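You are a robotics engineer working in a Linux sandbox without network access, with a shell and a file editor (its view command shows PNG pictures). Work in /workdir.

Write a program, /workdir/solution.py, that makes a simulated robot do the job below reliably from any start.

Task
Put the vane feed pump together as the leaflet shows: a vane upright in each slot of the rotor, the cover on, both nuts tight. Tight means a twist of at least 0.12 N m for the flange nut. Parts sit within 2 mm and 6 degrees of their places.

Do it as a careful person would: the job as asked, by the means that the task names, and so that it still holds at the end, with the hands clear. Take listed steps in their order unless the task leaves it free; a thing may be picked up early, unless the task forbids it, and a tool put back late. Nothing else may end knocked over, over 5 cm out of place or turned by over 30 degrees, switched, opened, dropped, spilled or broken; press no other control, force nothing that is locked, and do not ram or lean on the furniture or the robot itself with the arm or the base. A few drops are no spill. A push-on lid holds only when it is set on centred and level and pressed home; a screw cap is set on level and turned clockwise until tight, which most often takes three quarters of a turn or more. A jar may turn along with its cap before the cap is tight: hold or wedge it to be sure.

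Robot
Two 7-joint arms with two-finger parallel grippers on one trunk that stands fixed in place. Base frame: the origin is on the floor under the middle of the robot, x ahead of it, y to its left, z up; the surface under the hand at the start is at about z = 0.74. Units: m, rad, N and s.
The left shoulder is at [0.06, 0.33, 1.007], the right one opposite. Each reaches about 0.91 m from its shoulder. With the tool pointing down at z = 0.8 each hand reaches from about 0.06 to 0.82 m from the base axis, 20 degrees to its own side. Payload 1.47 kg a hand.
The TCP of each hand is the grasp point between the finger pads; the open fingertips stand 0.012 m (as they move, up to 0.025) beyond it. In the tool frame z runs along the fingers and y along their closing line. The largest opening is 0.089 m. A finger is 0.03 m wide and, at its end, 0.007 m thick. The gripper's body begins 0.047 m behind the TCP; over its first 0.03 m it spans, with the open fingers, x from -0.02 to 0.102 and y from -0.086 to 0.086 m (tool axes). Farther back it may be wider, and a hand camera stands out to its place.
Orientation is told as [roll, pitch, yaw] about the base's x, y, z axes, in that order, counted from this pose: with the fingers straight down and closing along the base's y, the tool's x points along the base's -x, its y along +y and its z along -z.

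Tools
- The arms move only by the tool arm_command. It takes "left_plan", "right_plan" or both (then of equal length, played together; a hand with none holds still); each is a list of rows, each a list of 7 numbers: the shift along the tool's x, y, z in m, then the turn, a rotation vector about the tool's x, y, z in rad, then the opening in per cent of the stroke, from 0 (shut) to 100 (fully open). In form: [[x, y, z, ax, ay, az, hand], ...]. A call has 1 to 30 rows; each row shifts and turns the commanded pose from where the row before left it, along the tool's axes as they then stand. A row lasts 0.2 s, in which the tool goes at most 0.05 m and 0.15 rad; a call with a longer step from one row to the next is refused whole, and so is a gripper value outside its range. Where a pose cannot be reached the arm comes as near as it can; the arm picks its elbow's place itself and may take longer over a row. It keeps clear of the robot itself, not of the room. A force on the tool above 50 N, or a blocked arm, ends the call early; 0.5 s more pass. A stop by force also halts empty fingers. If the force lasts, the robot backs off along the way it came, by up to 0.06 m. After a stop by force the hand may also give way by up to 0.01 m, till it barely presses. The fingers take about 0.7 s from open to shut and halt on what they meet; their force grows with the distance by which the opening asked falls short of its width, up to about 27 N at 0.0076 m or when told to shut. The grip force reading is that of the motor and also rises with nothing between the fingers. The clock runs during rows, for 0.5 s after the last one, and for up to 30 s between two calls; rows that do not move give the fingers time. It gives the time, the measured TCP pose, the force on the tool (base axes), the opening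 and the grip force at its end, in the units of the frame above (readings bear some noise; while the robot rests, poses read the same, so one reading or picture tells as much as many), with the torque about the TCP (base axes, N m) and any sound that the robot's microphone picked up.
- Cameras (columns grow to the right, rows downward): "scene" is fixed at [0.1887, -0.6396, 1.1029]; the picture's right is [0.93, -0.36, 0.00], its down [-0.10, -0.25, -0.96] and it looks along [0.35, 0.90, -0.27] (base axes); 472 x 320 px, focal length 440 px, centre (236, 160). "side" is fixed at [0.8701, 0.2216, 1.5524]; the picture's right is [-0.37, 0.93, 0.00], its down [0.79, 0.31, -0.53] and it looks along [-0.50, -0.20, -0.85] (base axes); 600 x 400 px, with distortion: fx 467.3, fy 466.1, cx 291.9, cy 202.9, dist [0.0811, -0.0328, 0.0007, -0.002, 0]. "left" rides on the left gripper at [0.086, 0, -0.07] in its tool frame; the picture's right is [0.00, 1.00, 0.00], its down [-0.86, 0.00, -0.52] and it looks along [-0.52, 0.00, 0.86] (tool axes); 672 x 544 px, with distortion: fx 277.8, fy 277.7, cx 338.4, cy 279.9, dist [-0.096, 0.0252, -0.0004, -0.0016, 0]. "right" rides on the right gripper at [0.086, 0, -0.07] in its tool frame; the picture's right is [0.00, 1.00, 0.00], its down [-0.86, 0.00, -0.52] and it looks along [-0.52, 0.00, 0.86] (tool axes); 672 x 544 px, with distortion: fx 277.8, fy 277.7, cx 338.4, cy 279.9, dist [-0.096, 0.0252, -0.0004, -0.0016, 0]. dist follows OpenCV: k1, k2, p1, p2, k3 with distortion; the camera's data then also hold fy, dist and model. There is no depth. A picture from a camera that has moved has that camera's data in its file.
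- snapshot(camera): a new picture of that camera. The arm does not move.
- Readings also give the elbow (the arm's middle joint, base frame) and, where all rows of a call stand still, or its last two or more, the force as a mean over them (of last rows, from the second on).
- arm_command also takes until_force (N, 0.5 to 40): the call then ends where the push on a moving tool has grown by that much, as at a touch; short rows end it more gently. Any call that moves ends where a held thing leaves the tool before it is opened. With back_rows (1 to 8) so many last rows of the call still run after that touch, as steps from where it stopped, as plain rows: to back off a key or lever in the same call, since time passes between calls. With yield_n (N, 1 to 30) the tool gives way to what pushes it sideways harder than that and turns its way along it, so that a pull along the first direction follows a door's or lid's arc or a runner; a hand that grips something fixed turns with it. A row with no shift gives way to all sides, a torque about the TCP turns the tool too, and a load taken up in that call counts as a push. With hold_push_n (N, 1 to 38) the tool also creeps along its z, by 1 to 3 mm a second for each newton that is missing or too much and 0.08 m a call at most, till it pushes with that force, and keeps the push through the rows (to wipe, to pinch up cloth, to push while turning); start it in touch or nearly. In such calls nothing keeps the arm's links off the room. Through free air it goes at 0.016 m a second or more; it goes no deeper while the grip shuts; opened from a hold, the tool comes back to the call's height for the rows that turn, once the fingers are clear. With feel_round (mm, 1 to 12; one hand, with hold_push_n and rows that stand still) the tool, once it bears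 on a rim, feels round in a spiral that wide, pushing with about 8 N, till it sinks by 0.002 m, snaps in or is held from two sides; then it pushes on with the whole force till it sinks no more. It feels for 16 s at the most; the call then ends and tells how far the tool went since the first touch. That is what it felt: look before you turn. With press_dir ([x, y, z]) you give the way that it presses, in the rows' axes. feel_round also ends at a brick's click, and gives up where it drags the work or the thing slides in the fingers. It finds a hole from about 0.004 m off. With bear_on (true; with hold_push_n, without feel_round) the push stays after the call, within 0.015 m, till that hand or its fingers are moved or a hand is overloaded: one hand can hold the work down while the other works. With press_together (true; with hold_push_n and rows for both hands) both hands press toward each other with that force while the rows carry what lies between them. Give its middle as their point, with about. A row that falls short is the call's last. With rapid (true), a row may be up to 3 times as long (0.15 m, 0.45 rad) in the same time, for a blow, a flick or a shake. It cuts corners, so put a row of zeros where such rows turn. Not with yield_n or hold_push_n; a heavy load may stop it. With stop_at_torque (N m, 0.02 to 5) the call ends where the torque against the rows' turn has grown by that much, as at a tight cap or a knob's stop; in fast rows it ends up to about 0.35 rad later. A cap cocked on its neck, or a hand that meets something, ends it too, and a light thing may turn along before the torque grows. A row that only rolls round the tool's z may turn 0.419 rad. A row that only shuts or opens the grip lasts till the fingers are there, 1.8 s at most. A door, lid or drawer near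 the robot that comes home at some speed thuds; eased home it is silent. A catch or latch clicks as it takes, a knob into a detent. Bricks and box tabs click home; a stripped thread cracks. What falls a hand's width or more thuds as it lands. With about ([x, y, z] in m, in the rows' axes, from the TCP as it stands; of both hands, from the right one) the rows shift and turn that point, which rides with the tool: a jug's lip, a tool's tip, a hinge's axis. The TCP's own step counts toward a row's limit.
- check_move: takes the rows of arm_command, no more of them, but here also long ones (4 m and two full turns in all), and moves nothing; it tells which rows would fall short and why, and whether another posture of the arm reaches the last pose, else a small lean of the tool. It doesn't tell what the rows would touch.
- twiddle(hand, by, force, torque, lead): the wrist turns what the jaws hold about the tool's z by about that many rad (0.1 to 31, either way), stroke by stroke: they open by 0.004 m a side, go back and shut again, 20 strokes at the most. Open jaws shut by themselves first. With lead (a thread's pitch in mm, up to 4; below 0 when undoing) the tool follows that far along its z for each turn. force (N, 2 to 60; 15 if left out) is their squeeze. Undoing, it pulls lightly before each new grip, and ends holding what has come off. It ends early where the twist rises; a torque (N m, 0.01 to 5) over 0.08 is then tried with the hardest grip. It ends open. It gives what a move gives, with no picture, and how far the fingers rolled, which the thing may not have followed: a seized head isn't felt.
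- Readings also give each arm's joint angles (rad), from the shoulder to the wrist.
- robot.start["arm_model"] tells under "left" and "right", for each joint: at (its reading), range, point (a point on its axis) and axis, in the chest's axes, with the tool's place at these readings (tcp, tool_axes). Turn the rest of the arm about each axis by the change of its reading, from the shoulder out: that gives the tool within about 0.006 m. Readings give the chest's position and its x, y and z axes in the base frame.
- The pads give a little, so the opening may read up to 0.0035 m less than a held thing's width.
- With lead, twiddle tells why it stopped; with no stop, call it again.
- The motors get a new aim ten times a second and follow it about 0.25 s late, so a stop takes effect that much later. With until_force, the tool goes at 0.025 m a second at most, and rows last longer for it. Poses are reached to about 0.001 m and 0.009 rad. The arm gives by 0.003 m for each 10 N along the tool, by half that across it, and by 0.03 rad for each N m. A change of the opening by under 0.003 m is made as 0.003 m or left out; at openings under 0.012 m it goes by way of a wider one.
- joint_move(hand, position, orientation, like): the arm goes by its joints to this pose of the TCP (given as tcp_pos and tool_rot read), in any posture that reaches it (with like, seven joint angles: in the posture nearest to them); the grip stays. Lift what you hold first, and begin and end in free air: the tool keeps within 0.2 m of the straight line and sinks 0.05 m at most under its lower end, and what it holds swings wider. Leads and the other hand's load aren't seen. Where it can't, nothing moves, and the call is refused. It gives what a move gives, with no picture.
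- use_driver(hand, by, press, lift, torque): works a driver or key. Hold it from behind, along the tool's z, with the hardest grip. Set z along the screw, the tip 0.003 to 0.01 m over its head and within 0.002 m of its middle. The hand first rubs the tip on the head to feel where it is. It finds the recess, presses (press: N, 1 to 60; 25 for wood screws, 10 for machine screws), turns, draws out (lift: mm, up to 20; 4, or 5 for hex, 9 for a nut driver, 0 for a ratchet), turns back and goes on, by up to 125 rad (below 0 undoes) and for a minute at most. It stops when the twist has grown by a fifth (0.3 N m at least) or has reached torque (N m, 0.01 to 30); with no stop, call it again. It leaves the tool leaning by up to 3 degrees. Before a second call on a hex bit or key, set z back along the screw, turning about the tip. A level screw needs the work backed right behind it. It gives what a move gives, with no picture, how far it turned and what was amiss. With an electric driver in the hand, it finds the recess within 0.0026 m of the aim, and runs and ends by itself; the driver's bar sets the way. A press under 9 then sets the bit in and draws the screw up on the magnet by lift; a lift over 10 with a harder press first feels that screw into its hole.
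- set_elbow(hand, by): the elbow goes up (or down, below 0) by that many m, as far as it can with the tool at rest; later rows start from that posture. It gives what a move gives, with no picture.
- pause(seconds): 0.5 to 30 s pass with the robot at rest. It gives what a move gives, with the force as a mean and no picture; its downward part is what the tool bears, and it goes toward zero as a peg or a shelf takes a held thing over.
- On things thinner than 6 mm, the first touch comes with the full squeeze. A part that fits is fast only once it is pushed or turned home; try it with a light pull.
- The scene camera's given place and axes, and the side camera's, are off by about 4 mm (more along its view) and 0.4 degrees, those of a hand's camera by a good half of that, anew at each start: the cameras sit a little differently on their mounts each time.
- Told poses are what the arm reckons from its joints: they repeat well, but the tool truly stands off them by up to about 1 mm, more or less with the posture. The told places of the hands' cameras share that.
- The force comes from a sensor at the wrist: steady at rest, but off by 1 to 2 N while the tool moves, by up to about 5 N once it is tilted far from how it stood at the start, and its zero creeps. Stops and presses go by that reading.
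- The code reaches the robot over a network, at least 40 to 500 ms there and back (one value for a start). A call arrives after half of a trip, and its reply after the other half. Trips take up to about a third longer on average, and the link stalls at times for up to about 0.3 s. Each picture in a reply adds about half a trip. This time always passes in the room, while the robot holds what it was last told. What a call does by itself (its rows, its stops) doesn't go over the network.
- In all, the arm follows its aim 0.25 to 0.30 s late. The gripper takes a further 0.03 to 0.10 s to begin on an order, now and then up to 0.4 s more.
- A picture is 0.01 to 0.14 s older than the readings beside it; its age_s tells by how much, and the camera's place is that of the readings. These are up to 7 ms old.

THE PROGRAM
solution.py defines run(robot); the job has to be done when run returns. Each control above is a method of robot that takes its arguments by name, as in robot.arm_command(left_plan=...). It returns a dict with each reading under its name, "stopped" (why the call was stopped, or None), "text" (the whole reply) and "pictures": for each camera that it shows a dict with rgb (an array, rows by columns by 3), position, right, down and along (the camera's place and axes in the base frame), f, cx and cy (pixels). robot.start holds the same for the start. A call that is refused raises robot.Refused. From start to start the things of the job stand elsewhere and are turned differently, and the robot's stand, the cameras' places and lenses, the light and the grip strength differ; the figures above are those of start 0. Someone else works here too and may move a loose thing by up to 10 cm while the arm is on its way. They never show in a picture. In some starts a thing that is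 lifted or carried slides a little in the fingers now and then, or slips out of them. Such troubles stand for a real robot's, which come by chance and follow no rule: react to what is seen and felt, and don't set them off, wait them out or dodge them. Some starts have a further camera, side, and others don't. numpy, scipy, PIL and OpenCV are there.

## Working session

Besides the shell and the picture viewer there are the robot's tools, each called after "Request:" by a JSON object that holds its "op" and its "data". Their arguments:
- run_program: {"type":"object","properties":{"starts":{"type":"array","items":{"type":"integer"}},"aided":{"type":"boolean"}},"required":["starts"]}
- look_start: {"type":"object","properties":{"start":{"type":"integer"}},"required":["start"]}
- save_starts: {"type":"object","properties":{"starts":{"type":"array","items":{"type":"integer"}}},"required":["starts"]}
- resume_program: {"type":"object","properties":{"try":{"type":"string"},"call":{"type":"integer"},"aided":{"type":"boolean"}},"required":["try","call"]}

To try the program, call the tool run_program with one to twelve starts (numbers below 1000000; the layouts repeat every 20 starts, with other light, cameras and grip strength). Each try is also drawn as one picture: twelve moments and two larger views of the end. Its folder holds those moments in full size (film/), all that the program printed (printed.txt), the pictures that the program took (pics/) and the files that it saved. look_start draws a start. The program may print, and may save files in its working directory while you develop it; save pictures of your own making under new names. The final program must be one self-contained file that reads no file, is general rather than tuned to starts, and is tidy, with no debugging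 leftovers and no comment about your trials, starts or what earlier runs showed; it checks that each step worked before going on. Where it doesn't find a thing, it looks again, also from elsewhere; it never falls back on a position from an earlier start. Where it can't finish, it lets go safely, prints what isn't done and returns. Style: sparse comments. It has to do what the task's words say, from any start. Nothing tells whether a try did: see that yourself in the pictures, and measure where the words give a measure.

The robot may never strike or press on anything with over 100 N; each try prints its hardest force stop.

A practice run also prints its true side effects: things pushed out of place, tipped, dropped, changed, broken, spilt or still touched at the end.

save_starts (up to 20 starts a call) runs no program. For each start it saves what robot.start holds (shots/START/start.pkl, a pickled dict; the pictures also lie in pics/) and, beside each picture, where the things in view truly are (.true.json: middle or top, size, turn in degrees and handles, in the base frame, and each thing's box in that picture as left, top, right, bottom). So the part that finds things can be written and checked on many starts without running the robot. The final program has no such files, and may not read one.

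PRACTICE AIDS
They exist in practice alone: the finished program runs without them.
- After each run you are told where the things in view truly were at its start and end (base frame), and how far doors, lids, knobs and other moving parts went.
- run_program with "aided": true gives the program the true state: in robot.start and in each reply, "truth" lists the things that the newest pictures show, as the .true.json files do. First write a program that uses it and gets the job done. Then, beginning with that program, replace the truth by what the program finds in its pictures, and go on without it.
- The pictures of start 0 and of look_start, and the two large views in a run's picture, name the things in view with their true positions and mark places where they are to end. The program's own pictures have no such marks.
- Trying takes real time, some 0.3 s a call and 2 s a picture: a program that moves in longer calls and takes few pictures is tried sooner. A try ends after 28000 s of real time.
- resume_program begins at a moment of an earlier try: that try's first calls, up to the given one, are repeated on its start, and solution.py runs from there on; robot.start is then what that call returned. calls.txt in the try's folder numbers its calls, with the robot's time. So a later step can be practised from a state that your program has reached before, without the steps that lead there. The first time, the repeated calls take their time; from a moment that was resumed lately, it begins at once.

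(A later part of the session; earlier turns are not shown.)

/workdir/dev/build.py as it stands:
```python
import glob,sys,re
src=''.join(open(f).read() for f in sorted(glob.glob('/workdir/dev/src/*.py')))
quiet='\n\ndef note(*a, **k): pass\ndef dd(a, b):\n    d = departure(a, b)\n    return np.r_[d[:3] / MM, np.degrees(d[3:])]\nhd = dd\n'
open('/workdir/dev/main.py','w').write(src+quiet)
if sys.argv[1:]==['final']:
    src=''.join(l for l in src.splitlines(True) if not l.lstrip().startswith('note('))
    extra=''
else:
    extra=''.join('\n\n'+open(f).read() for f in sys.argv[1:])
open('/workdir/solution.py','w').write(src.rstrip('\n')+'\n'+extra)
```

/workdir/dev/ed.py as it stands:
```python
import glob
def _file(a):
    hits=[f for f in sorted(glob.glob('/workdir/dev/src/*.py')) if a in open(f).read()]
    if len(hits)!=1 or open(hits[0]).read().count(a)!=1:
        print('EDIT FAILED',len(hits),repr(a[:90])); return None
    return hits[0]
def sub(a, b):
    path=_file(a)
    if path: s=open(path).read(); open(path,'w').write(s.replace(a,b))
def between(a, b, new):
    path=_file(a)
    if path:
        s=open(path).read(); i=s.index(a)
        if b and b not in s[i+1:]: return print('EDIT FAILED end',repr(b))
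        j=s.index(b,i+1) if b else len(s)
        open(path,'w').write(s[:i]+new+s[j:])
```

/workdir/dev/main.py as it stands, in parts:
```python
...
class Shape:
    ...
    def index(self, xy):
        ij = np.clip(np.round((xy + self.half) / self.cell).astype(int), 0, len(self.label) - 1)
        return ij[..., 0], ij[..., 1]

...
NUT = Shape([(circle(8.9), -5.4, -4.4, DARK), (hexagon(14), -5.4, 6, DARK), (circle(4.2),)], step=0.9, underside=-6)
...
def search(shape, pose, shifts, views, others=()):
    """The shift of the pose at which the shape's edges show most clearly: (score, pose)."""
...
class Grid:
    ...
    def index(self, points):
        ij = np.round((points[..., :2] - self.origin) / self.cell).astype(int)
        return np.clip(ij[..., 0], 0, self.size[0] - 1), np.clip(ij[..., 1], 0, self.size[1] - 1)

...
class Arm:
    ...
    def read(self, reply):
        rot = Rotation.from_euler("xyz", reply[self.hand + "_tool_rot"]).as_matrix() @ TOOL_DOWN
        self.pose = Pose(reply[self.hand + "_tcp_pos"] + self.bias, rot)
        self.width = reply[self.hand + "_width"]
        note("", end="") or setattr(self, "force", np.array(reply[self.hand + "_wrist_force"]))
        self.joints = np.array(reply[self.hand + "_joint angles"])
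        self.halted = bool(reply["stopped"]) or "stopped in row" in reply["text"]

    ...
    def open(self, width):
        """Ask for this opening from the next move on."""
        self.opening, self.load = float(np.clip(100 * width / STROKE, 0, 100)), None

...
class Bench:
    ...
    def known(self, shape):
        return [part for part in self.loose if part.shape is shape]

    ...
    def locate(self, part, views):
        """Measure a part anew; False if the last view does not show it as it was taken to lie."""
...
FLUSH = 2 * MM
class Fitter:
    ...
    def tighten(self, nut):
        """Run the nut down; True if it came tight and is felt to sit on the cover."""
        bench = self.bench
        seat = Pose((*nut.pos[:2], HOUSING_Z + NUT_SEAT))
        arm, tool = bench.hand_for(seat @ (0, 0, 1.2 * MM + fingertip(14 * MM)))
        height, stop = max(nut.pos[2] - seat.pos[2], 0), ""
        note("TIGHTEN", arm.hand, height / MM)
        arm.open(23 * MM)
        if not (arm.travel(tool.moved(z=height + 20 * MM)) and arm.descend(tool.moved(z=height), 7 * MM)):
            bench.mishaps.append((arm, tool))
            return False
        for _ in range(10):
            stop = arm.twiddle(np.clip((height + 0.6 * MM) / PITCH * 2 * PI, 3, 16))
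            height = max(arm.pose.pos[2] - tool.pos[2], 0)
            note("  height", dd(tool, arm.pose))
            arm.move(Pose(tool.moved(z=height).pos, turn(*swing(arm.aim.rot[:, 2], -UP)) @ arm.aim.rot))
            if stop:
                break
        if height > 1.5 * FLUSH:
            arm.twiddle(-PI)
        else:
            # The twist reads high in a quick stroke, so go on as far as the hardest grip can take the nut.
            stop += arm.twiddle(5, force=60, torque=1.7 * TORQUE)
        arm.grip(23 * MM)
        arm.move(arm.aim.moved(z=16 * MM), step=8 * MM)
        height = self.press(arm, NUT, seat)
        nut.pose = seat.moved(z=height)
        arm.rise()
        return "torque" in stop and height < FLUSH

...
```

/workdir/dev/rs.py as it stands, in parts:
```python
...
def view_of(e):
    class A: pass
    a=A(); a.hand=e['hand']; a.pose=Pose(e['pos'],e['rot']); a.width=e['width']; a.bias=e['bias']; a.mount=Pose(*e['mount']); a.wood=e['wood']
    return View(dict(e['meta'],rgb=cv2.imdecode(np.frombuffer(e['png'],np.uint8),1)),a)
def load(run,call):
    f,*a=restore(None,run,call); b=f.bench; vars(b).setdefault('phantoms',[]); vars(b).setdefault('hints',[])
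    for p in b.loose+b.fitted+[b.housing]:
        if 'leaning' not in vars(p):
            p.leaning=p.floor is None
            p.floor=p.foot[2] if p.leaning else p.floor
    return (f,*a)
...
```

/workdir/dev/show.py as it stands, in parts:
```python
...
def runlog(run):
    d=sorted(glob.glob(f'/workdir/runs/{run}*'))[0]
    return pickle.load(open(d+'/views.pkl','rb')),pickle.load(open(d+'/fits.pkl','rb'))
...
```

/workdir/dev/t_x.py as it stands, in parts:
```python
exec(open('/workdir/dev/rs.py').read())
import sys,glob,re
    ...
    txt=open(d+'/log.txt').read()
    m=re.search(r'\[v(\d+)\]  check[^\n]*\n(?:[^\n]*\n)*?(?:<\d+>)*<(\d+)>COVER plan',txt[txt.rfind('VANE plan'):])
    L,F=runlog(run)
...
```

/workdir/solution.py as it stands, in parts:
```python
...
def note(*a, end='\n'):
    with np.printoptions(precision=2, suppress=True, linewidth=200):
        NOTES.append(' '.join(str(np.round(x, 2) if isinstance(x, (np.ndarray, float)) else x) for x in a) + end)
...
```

```bash
cd /workdir/dev; cut -c1-170 /workdir/runs/046_start74/log.txt | grep -v "^ *[0-9]* \[" | head -150; echo ......; grep -nE "COVER|NUT|VANE plan|DROP|PUSH|check" /workdir/runs/039_start74/log.txt | cut -c1-150 | tail -50
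```

```text
<749><749>FLANGE NUT plan_shift left [ 332.31 -163.94  748.03] tilt 100 cost 0.89 grip 0.12 lift 0.0
  TRAVEL short left [ 282.33 -165.22  892.  ] [154.28 -58.14   1.78   0.39  -0.16  46.07] [ 0.38  0.48  0.57  1.7  -0.3   1.05  0.27]
  straighten left [ 0.38  0.48  0.57  1.7  -0.3   1.05  0.27]
  repose left [ 0.5  -0.2   0.01  2.22  0.    1.12  0.08] False
[v0]  not there [-4.75  0.08  0.56 -0.   -0.67  0.11] 0.05
    try flange nut [ 404. -268.]
  spot flange nut [ 403.83 -266.55  758.01] 0.0 0.72 False
<754><754>FLANGE NUT plan_fit right [ 403.83 -266.55  758.01] tilt 0 cost 2.22 grip 0.0 lift 0.0
[v1]  locate [-0.27 -0.3   0.53 -0.    0.   -1.47] 0.85
[v2]  locate [ 0.05  0.04 -0.31 -0.   -0.    0.16] 0.79
<760>  at part [ 0.29 -0.5  -6.8   0.29 -0.17 -0.32] True
<763>[v3][v4]    try flange nut [454.  20.]
    try flange nut [ 404. -266.]
  spot flange nut [ 403.33 -266.96  757.99] 0.0 0.84 False
<769><769>FLANGE NUT plan_fit right [ 403.33 -266.96  757.99] tilt 0 cost 2.98 grip 0.0 lift 0.0
[v5]  locate [-0.01 -0.52  0.45  0.    0.    3.08] 0.84
[v6]  locate [ 0.13  0.01 -0.14  0.    0.   -1.24] 0.79
<774>  at part [-0.61 -0.27 -6.91 -0.06 -0.23 -0.43] True
<777>[v7][v8]    try flange nut [ 386. -262.]
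  spot flange nut [ 385.73 -261.43  758.  ] 0.0 0.89 False
<783><783>FLANGE NUT plan_fit right [ 385.73 -261.43  758.  ] tilt 0 cost 2.11 grip 0.7 lift 0.0
[v9]  locate [ 0.11  0.3   0.36  0.    0.   -0.92] 0.87
[v10]  locate [ 0.03  0.02 -0.34 -0.    0.    0.08] 0.81
<788>  at part [-0.19  0.42 -7.1   0.11  0.   -0.37] True
<791>[v11][v12]    try flange nut [458.  20.]
    try flange nut [ 404. -266.]
  spot flange nut [ 403.86 -266.66  758.  ] 0.0 0.84 False
<797><797>FLANGE NUT plan_fit right [ 403.86 -266.66  758.  ] tilt 0 cost 4.58 grip 0.0 lift 0.0
[v13]  locate [ 0.05  0.32  0.54 -0.    0.    0.24] 0.78
[v14]  locate [ 0.07  0.07 -0.25 -0.    0.   -1.18] 0.76
<802>  at part [ 0.25  0.05 -6.94  0.17  0.   -0.61] True
<805>[v15][v16]    try flange nut [ 432. -114.]
    try flange nut [ 450. -138.]
    try flange nut [ 386. -260.]
  spot flange nut [ 385.68 -260.94  758.  ] 0.0 0.83 False
<811><811>FLANGE NUT plan_fit right [ 385.68 -260.94  758.  ] tilt 0 cost 3.7 grip 0.7 lift 0.0
[v17]  locate [-0.1  -0.62  0.36  0.    0.    0.32] 0.85
[v18]  locate [ 0.02 -0.   -0.39  0.    0.   -1.4 ] 0.8
<816>  at part [-0.96 -0.11  0.35  0.12 -0.11 -0.44] False
  gripped 14.0 14.0 [-0.5 -0.8 -0.5]
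<821>[v19]  in hand [ 0.22 -0.06 -0.42 -0.3   0.4   0.27] 0.6
  down [ 0.04  0.06 -7.43  0.1   0.17 -0.22] True [ 0.3 -0.9 -0.3] 14.0
  pressed 7.63 True [-0.7 -0.3  0.2] 10.4
[v20]  check [-0.17 -0.49  0.08  0.05  0.02  0.55] 0.75 0.0
<834>TIGHTEN right 7.85
  twiddle 16.0 0.0 0 the jaws are shut, and hold nothing [-0.5 -0.5  0.2]
  height [ 0.1   0.22 -8.22  0.11  0.17 -0.23]
  twiddle -3.14 0.0 0 the jaws are shut, and hold nothing [-0.4 -0.5 -1.1]
  pressed -6.87 False [-0.5 -0.6 -0.8] 9.9
<848>TIGHTEN right 0.0
  twiddle 3.02 3.02 2 None [-0.6 -0.3 -0.7]
  height [ -0.32   0.66   0.78  -0.17   0.01 172.53]
  twiddle 3.02 3.02 3 None [-0.6 -0.5 -0.7]
  height [-0.08  0.83  0.68  0.11  0.05 45.96]
  twiddle 3.02 3.02 3 None [-0.2 -0.6 -0.5]
  height [-0.79  0.46 -0.42 -0.01  0.18 97.76]
  twiddle 5.13 5.13 4 None [-0.5 -0.7 -0.6]
  height [-0.62  0.21 -0.12 -0.2  -0.17 28.36]
  twiddle 3.62 2.93 4 it turns too hard, or the strokes slip, at about 0.12 N m [-0.5 -0.7 -0.5]
  height [-0.4   0.24  0.08 -0.08 -0.15 34.56]
  twiddle 5 4.99 3 None [-0.4 -0.3 -0.5]
  pressed -6.57 False [-0.4 -0.8 -0.7] 9.9
<870>TIGHTEN right 0.0
  twiddle 3.02 3.02 2 None [-0.5 -0.6 -0.6]
  height [  0.82   0.23   0.18   0.     0.   172.7 ]
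  twiddle 3.02 3.02 3 None [-0.6 -0.5 -0.7]
  height [-0.26  0.21  0.38 -0.17 -0.2  45.96]
  twiddle 3.02 3.02 3 None [-0.5 -0.6 -1. ]
  height [ 0.06  0.8   0.48  0.    0.   98.05]
  twiddle 3.02 3.02 3 None [-0.5 -0.8 -1. ]
  height [  0.15   0.5   -0.72   0.15  -0.04 149.96]
  twiddle 6.64 6.63 5 None [-0.6 -0.4 -0.5]
  height [ -1.05   1.37  -0.22   0.01   0.17 170.18]
  twiddle 4.12 4.12 3 None [-0.5 -0.9 -0.8]
  height [ 0.01  0.52 -0.22  0.05 -0.11 46.08]
  twiddle 4.12 4.12 3 None [-0.4 -0.6 -0.8]
  height [ -0.71   0.87  -0.32   0.02  -0.18 102.57]
  twiddle 4.63 1.74 4 it turns too hard, or the strokes slip, at about 0.14 N m [-0.6 -1.  -1. ]
  height [-0.04  0.24 -0.62 -0.09 -0.33 32.37]
  twiddle 5 4.99 3 None [-0.4 -0.8 -0.7]
  pressed -6.67 False [-0.2 -0.6 -0.9] 9.9
<898>TIGHTEN right 7.63
  twiddle 16.0 16.0 7 None [-0.5 -0.8 -1. ]
  height [-0.36 -0.48 -3.72 -1.01 -0.27 16.8 ]
  twiddle 16.0 16.0 7 None [-0.2 -0.6 -0.6]
  height [-0.53  0.32 -1.02  0.86 -0.04 33.78]
  twiddle 8.15 5.66 5 the twist at the wrist rose to the torque asked for [ 0.  -0.8 -0.9]
  height [-0.22  0.36 -0.12  0.28 -0.29 -0.67]
  twiddle 5 4.99 3 None [-0.1 -0.8 -0.7]
  pressed 0.13 True [-0.3 -0.7  0.1] 9.9
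<916>TIGHTEN right 0.0
  twiddle 3.02 3.02 3 None [-0.2 -0.8 -1.2]
  height [ 0.01  0.52  0.08  0.    0.   51.98]
  twiddle 3.02 3.02 3 None [ 0.2 -0.6 -1. ]
  height [ -0.04   0.6   -0.12   0.08   0.1  104.06]
  twiddle 3.62 3.63 2 None [-0.1 -0.5 -0.8]
  height [  0.35   1.97   0.28   0.09   0.2  132.25]
  twiddle 3.02 3.02 3 None [ 0.2 -0.6 -0.9]
  height [  0.13   0.36   0.28   0.48   0.15 125.49]
  twiddle 3.02 3.02 3 None [ 0.3 -0.7 -0.8]
  height [ -0.1    0.33  -0.02  -0.05   0.19 118.67]
  twiddle 3.12 3.12 2 None [ 0.1 -0.5 -1. ]
  height [ -0.15   0.05  -0.12   0.06   0.37 118.5 ]
  twiddle 3.62 3.63 2 None [ 0.1 -0.9 -0.9]
  height [ -0.57   0.49   0.68   0.45  -0.37 146.75]
  twiddle 3.02 3.02 3 None [ 0.3 -0.7 -0.8]
  height [ -0.15   0.05  -0.22  -0.27   0.34 140.27]
  twiddle 4.12 4.12 3 None [ 0.3 -0.5 -0.9]
  height [-0.04  0.24 -0.12  0.07  0.3  15.87]
  twiddle 3.62 3.63 3 None [ 0.2 -0.6 -0.7]
  height [-0.12  0.19  0.58  0.04 -0.11 43.79]
  twiddle 5 4.99 3 None [ 0.4 -0.9 -1. ]
  pressed -6.37 False [ 0.  -0.5 -1. ] 10.4
<948>TIGHTEN right 0.0
  twiddle 3.02 3.02 3 None [ 0.4 -0.5 -1.1]
  height [-0.01  0.02  0.08 -0.16 -0.34 52.04]
  twiddle 3.02 3.02 3 None [ 0.  -0.6 -0.9]
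  height [ -0.23  -0.37  -0.02  -0.04   0.28 104.58]
  twiddle 3.12 3.12 2 None [ 0.5 -0.5 -1. ]
  height [ -0.34   0.16   0.28   0.08   0.1  104.46]
  twiddle 3.02 3.02 2 None [ 0.1 -0.7 -0.8]
  height [ -0.35   0.52  -0.12   0.12  -0.19 156.37]
  twiddle 3.62 3.63 3 None [ 0.1 -0.6 -0.7]
  height [-0.1   0.33  0.28 -0.22 -0.29  2.58]
  twiddle 3.02 3.02 3 None [ 0.4 -0.8 -0.8]
  height [-0.04  0.24 -0.52  0.11  0.05 54.79]
  twiddle 5.63 5.64 4 None [ 0.3 -0.6 -0.8]
  height [-0.07  0.1  -0.92  0.15 -0.27 16.39]
  twiddle 7.64 7.64 4 None [ 0.3 -0.4 -0.4]
  height [-0.19  0.99 -0.22  0.27  0.1  94.09]
  twiddle 4.12 4.12 2 None [ 0.  -0.4 -0.5]
  height [  0.44  -0.28  -0.32   0.3   -0.08 149.73]
  twiddle 4.63 4.62 3 None [ 0.4 -0.6 -0.6]
  height [ 0.57  0.42 -0.22 -0.56  0.04 54.96]
  twiddle 5 2.09 4 it turns too hard, or the strokes slip, at about 0.19 N m [ 0.1 -0.5 -0.6]
  pressed -6.07 False [ 0.1 -0.6 -0.4] 10.4
<980>TIGHTEN right 0.0
  twiddle 3.02 3.02 3 None [-0.1 -0.4 -0.5]
  height [ 0.38  0.17  0.18  0.24 -0.21 52.15]
  twiddle 3.02 3.02 3 None [ 0.1 -0.8 -0.5]
  height [  0.02   0.16  -0.12  -0.16   0.12 103.95]
  twiddle 3.62 3.63 2 None [ 0.3 -0.5 -0.4]
  height [ -0.19  -0.59   0.08  -0.07   0.19 132.19]
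  twiddle 3.02 3.02 3 None [ 0.4 -0.4 -0.6]
  height [ -0.12   0.19   0.38  -0.09   0.29 125.26]
  twiddle 3.02 3.02 3 None [ 0.2 -0.7 -0.4]
  height [  1.04   0.26   0.38  -0.37   0.06 118.44]
  twiddle 3.02 3.02 3 None [ 0.2 -0.5 -0.5]
  height [  0.15   0.5   -0.82   0.26   0.15 111.28]
  twiddle 7.14 7.14 3 None [ 0.2 -0.9 -0.6]
......
373:  DROP [465.61 -76.94 980.25]
379:<311><311>VANE plan_shift right [433.84 -38.55 755.  ] tilt 90 cost 7.55 grip 5.74 lift 0.0
410:<313>PUSH HOME vane [-0.04  0.05 -0.   -0.    0.   -1.16]
412:[v66]  check [-0.27 -0.02  0.06 -0.1   0.02 -0.06] 0.56 0.06
413:<321><321>VANE plan_shift right [ 348.15 -320.92  745.92] tilt 88 cost 11.82 grip 4.65 lift 0.0
417:<323><323>VANE plan_drag right [ 348.91 -324.58  745.29] tilt 90 cost 0.05 grip 0.0 lift 0.0
430:<333>VANE plan_stand right [432.59 -37.7  768.5 ] tilt 90 cost 4.85 grip 3.3 lift 0.0
437:<338><338>VANE plan_shift right [433.17 -37.34 762.31] tilt 126 cost 14.73 grip 11.89 lift 0.0
450:<354><354>VANE plan_shift right [432.53 -30.62 755.  ] tilt 90 cost 9.52 grip 4.86 lift 0.0
457:<359><359>VANE plan_fit right [431.3  -32.84 761.  ] tilt 0 cost 10.26 grip 5.5 lift 8.0
483:<395><395>VANE plan_stand right [491.61 -61.1  822.3 ] tilt 90 cost 0.82 grip 0 lift 0.0
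497:<422><422>VANE plan_stand right [418.99  65.79 754.99] tilt 90 cost 1.07 grip 0 lift 0.0
503:  DROP [433.66  56.05 904.57]
508:<437><437>VANE plan_stand right [397.73  72.8  757.5 ] tilt 90 cost 0.76 grip 0 lift 0.0
515:  DROP [486.71 -77.25 962.46]
521:<456><456>VANE plan_shift right [ 663.42 -155.77  743.  ] tilt 90 cost 4.97 grip 2.65 lift 0.0
527:  DROP [ 639.49 -140.47  892.  ]
532:<471><471>VANE plan_stand right [ 657.78 -168.34  745.5 ] tilt 90 cost 4.27 grip 3.3 lift 0.0
546:<499><499>VANE plan_stand right [420.31  63.72 757.5 ] tilt 90 cost 1.29 grip 0 lift 0.0
556:<523><523>VANE plan_fit left [487.21 -65.58 829.  ] tilt 0 cost 2.69 grip 0.0 lift 8.11
561:<533>  DROP [491.53 -58.14 892.  ]
567:<538><538>VANE plan_stand left [505.77 -61.45 822.3 ] tilt 90 cost 1.11 grip 0 lift 0.0
575:<559><559>VANE plan_fit left [487.21 -65.58 829.  ] tilt 0 cost 1.97 grip 0.0 lift 8.11
586:[v119]  check [ 0.06 -0.17  0.04 -0.37  0.03  0.18] 0.95 0.09
587:<583><583>COVER plan_fit right [ 519.48 -215.28  751.98] tilt 0 cost 2.53 grip 0.0 lift 0.0
592:  DROP [ 519.45 -214.99  862.55]
597:<598><598>COVER plan_fit right [ 525.68 -214.35  751.88] tilt 0 cost 1.83 grip 0.0 lift 0.0
606:[v127]  check [ 1.38  0.04 -0.94  0.12  0.16 -0.02] 0.71 0.0
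607:<620><620>FLANGE NUT plan_fit right [356.27 -80.66 757.99] tilt 0 cost 1.42 grip 0.0 lift 0.0
613:  DROP [393.97 -72.59 892.  ]
618:<635><635>FLANGE NUT plan_fit right [374.77 -79.73 758.  ] tilt 0 cost 1.41 grip 0.0 lift 0.0
623:<645>  DROP [492.68 -32.75 885.28]
628:<653><653>FLANGE NUT plan_fit right [ 403.15 -266.94  757.97] tilt 0 cost 1.51 grip 0.0 lift 0.0
634:  DROP [ 494.61 -118.1   871.91]
639:<674><674>FLANGE NUT plan_stand right [ 451.32 -155.62  760.03] tilt 100 cost 0.78 grip 0 lift 0.0
645:  DROP [ 451.76 -163.2   897.87]
672:<689><689>FLANGE NUT plan_stand right [ 500.96 -166.81  760.57] tilt 94 cost 0.95 grip 0 lift 0.0
680:<710><710>FLANGE NUT plan_fit left [473.86 -63.24 832.3 ] tilt 0 cost 4.67 grip 2.0 lift 0.0
688:[v150]  check [ 0.28  0.55 -0.22 -0.15  1.51 -0.07] 0.64 0.0
689:<733><733>FLANGE NUT plan_shift left [ 329.85 -143.15  748.03] tilt 100 cost 1.53 grip 0.91 lift 0.0
694:  DROP [ 319.53 -137.31  817.09]
711:<749><749>FLANGE NUT plan_shift left [ 332.31 -163.94  748.03] tilt 100 cost 0.89 grip 0.12 lift 0.0
751:<758>FLANGE NUT plan_shift left [ 331.29 -163.96  748.03] tilt 100 cost 0.86 grip 0.12 lift 0.0
857:<789>FLANGE NUT plan_shift left [ 336.54 -164.19  748.57] tilt 94 cost 2.68 grip 1.96 lift 0.0
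945:<816>FLANGE NUT plan_shift left [ 493.58 -115.46  829.81] tilt 92 cost 2.85 grip 1.29 lift 0.0
1120:<863>FLANGE NUT plan_topple right [491.99 -73.75 849.48] tilt 147 cost 7.52 grip 3 lift 5.28
1346:<927>FLANGE NUT plan_topple right [ 495.73 -112.73  835.81] tilt 148 cost 1.61 grip 0 lift 5.09
1385:<946>FLANGE NUT plan_topple right [493.91 -71.83 854.5 ] tilt 180 cost 4.87 grip 3 lift 4.73
1717:FLANGE NUT plan_shift left [437.03 156.91 748.88] tilt 141 cost 6.56 grip 0.06 lift 0.0
1771:<1047>FLANGE NUT plan_shift left [ 336.57 -164.28  748.57] tilt 94 cost 1.75 grip 1.0 lift 0.0
```

View /workdir/runs/046_start74/film.png

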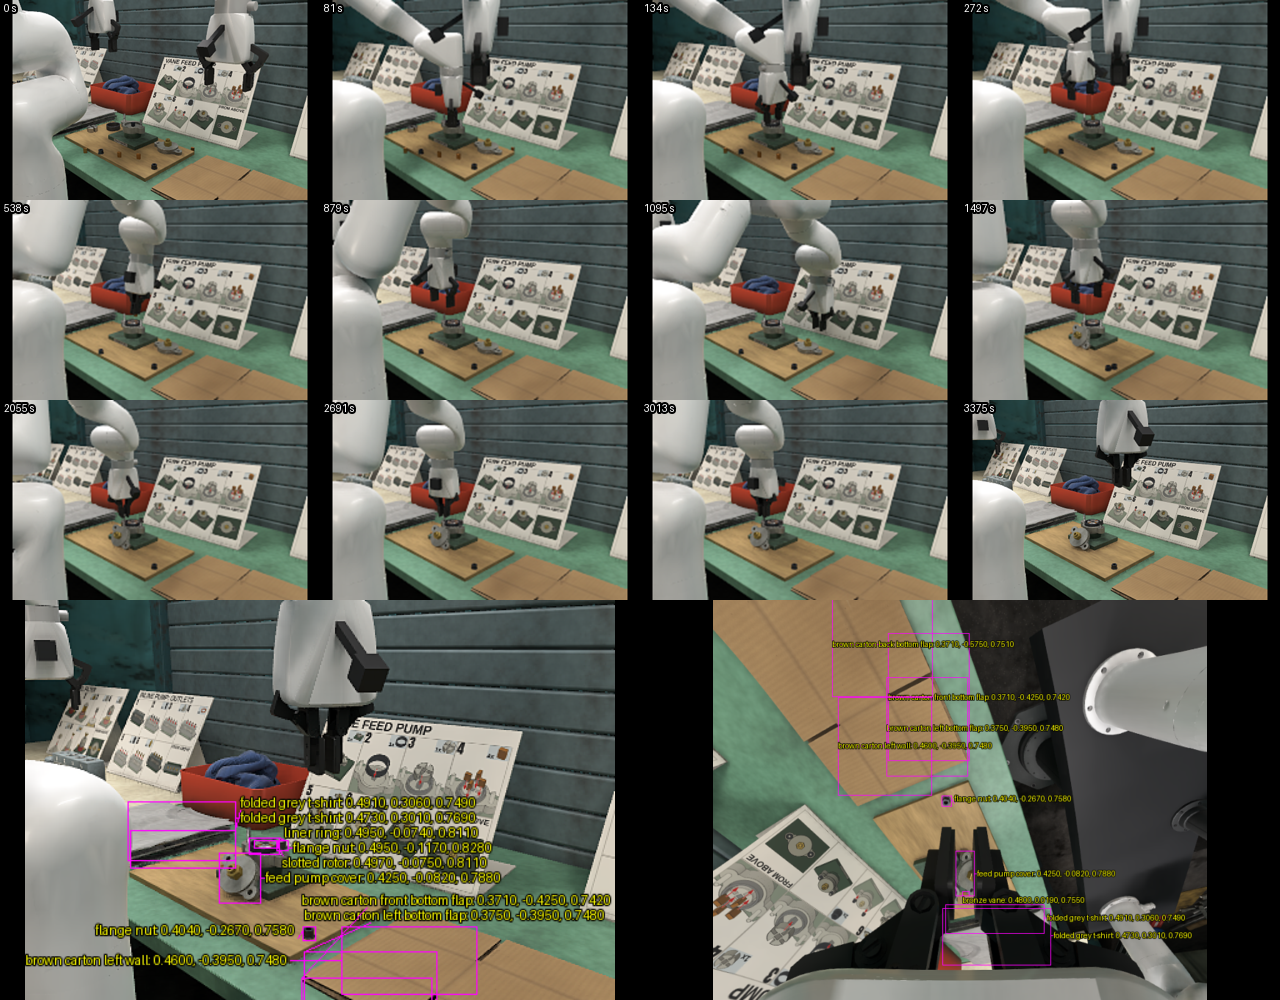

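```bash
cd /workdir/runs; grep -E "^(583|620|749) " 046_start74/calls.txt 039_start74/calls.txt; ls 039_start74/film 046_start74/film
```

```text
046_start74/calls.txt:583 1341.3 s snapshot
046_start74/calls.txt:620 1406.8 s arm_command
046_start74/calls.txt:749 1711.5 s arm_command
039_start74/calls.txt:583 1339.0 s snapshot
039_start74/calls.txt:620 1406.8 s arm_command
039_start74/calls.txt:749 1711.5 s arm_command
039_start74/film:
00_0s.png
01_81s.png
02_168s.png
03_341s.png
04_705s.png
05_977s.png
06_1344s.png
07_1849s.png
08_2586s.png
09_3045s.png
10_3584s.png
11_4153s.png

046_start74/film:
00_0s.png
01_81s.png
02_134s.png
03_272s.png
04_538s.png
05_879s.png
06_1095s.png
07_1497s.png
08_2055s.png
09_2691s.png
10_3013s.png
11_3375s.png
```

View /workdir/runs/039_start74/film.png

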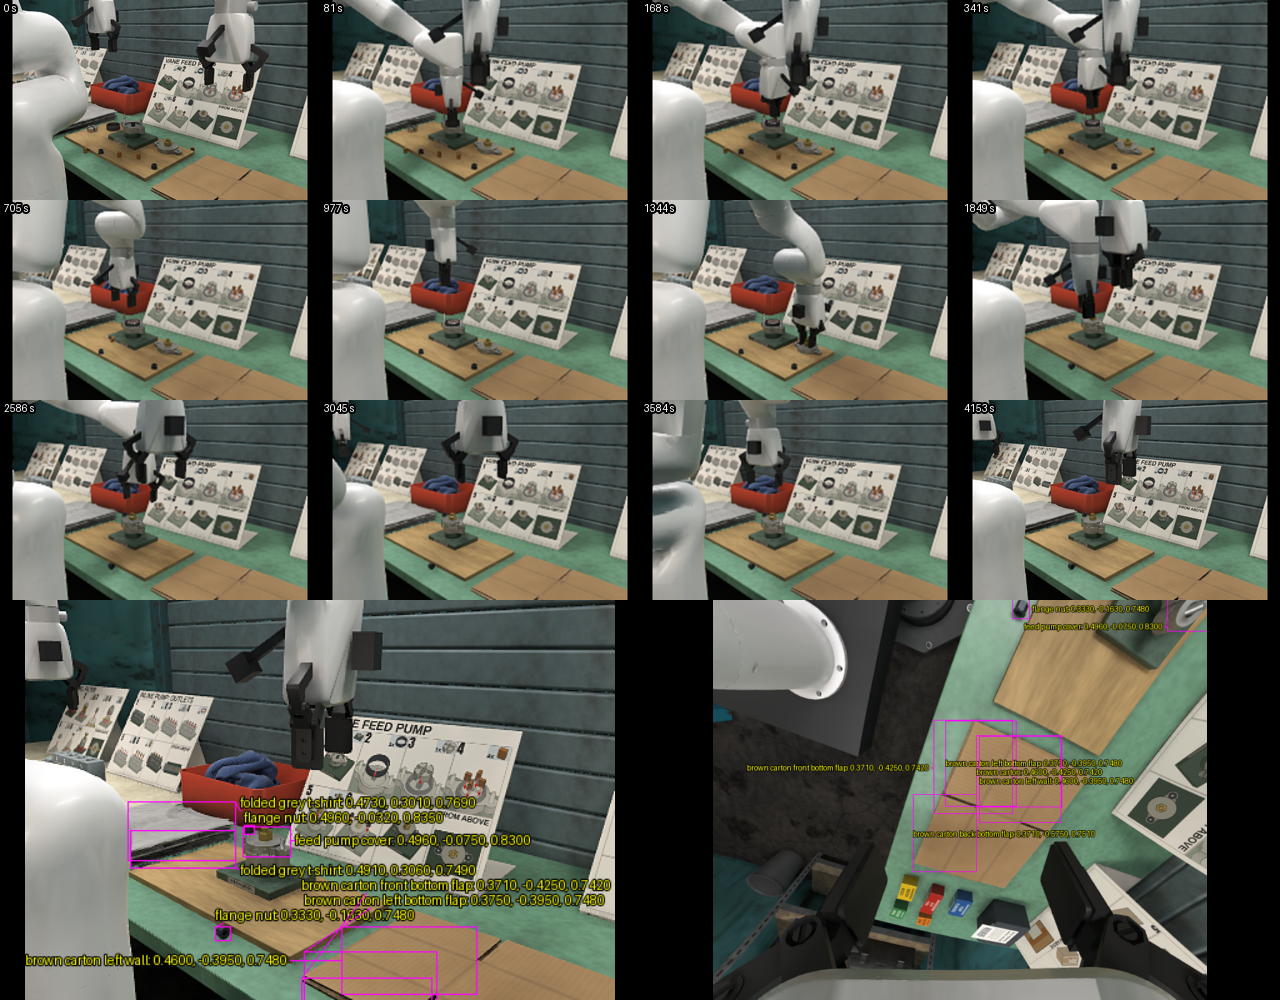

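```bash
cd /workdir/dev; cat > e1.py <<'E'
from ed import *
sub('''        return "torque" in stop and height < FLUSH''','''        return "torque" in stop and abs(height) < FLUSH''')
E
python3 e1.py; python3 build.py final; sed -n '711,714p;751,754p' /workdir/runs/039_start74/log.txt | cut -c1-140; grep -h "pressed" /workdir/runs/034*/log.txt | awk '{ if ($NF>9 && $NF<11.5) print $2}' | sort -n | awk '$1<3' | sed -n '1,3p;$p'
cat > t_y.py <<'E'
exec(open('/workdir/dev/rs.py').read())
import re
txt=open('/workdir/runs/039_start74/log.txt').read()
L,F=runlog('039_start74')
for call in (749,758):
    k=int(re.search(r'\[v(\d+)\]',txt[txt.index('<%d>FLANGE'%call):]).group(1))
    f,*_=load('039_start74',749); b=f.bench
    p=b.known(NUT)[0]
    print(call,k,b.locate(p,[view_of(L[k])]))
E
python3 t_y.py
```

```text
<749><749>FLANGE NUT plan_shift left [ 332.31 -163.94  748.03] tilt 100 cost 0.89 grip 0.12 lift 0.0
[v155]  locate [-0.17 -0.06  0.21 -0.   -3.23  0.55] 0.57
[v156]  not there [-0.01  0.14 -0.11 -0.   -1.05  0.18] 0.44
    try flange nut [ 332. -162.]
<758>FLANGE NUT plan_shift left [ 331.29 -163.96  748.03] tilt 100 cost 0.86 grip 0.12 lift 0.0
[v159]  locate [-0.82 -0.12  0.32 -0.    3.72 -0.64] 0.51
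[v160]  not there [-0.54  0.26 -0.25 -0.   -3.3   0.56] 0.48
    try flange nut [ 332. -162.]
-0.83
-0.73
-0.73
0.79
  locate [-0.17 -0.06  0.21 -0.   -3.23  0.55] 0.57
749 155 True
  locate [ 0.18 -0.11  0.25 -0.   -1.75  0.3 ] 0.54
758 159 True
```

```bash
cd /workdir; awk 'length>120{print FILENAME": "FNR": "length}' solution.py; python3 -m pyflakes solution.py 2>&1 | head; python3 - <<'E'
import re,ast
s=open('/workdir/solution.py').read()
t=ast.parse(s)
names=set()
for n in ast.walk(t):
    if isinstance(n,(ast.FunctionDef,ast.ClassDef)): names.add(n.name)
    if isinstance(n,ast.Name) and isinstance(n.ctx,ast.Store): names.add(n.id)
    if isinstance(n,ast.Attribute) and isinstance(n.ctx,ast.Store): names.add(n.attr)
    if isinstance(n,ast.arg): names.add(n.arg)
print([n for n in names if len(re.findall(r'\b'+re.escape(n)+r'\b',s))<2])
print(len(s.splitlines()), 'note(' in s, 'open(' in re.sub(r'\.open\(|def open\(','',s))
E
grep -n "#" solution.py
```

```text
python3.13: No module named pyflakes
['__matmul__']
1947 False False
34:# ---------------------------------------------------------------- geometry
94:# ---------------------------------------------------------------- models (outlines in mm)
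210:# How high over its seat a part first meets the pump, and under which height it has found its way in.
283:# ---------------------------------------------------------------- pictures
448:# How far off a pose may be, in x, y, z and about them.
646:# What a part looks like from above, the usual way first: colours, inner and outer radius and height (mm).
758:    # On the green mat, bronze looks as pale as wood.
792:# ---------------------------------------------------------------- arms
1028:# ---------------------------------------------------------------- the bench
1033:# Camera places from the housing (y toward the arm's own side), the TCP's height over it, and the tool's yaw.
1310:# ---------------------------------------------------------------- grasps
1624:# ---------------------------------------------------------------- the job
1626:# The opening with which the fingertips press on a fitted part, and the height of that face over its origin.
1905:            # The twist reads high in a quick stroke, so go on as far as the hardest grip can take the nut.
1919:        # Twice round, since each nut shifts the cover under the other.
```

```bash
cd /workdir/dev; sed -i 's/b.locate(p,\[view_of(L\[k\])\])/b.locate(p,[view_of(L[k]),view_of(L[k+1])])/' t_y.py; python3 t_y.py | tail -8; rm -rf src_v6; cp -r src src_v6; python3 build.py final; md5sum /workdir/solution.py
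```

```text
  locate [-0.17  0.08  0.14 -0.   -4.    0.68] 0.51
749 155 True
  locate [ 0.05 -0.4   0.31 -0.   -3.44  0.59] 0.52
758 159 True
e856b407ffa761c499727020756d4b35  /workdir/solution.py
```

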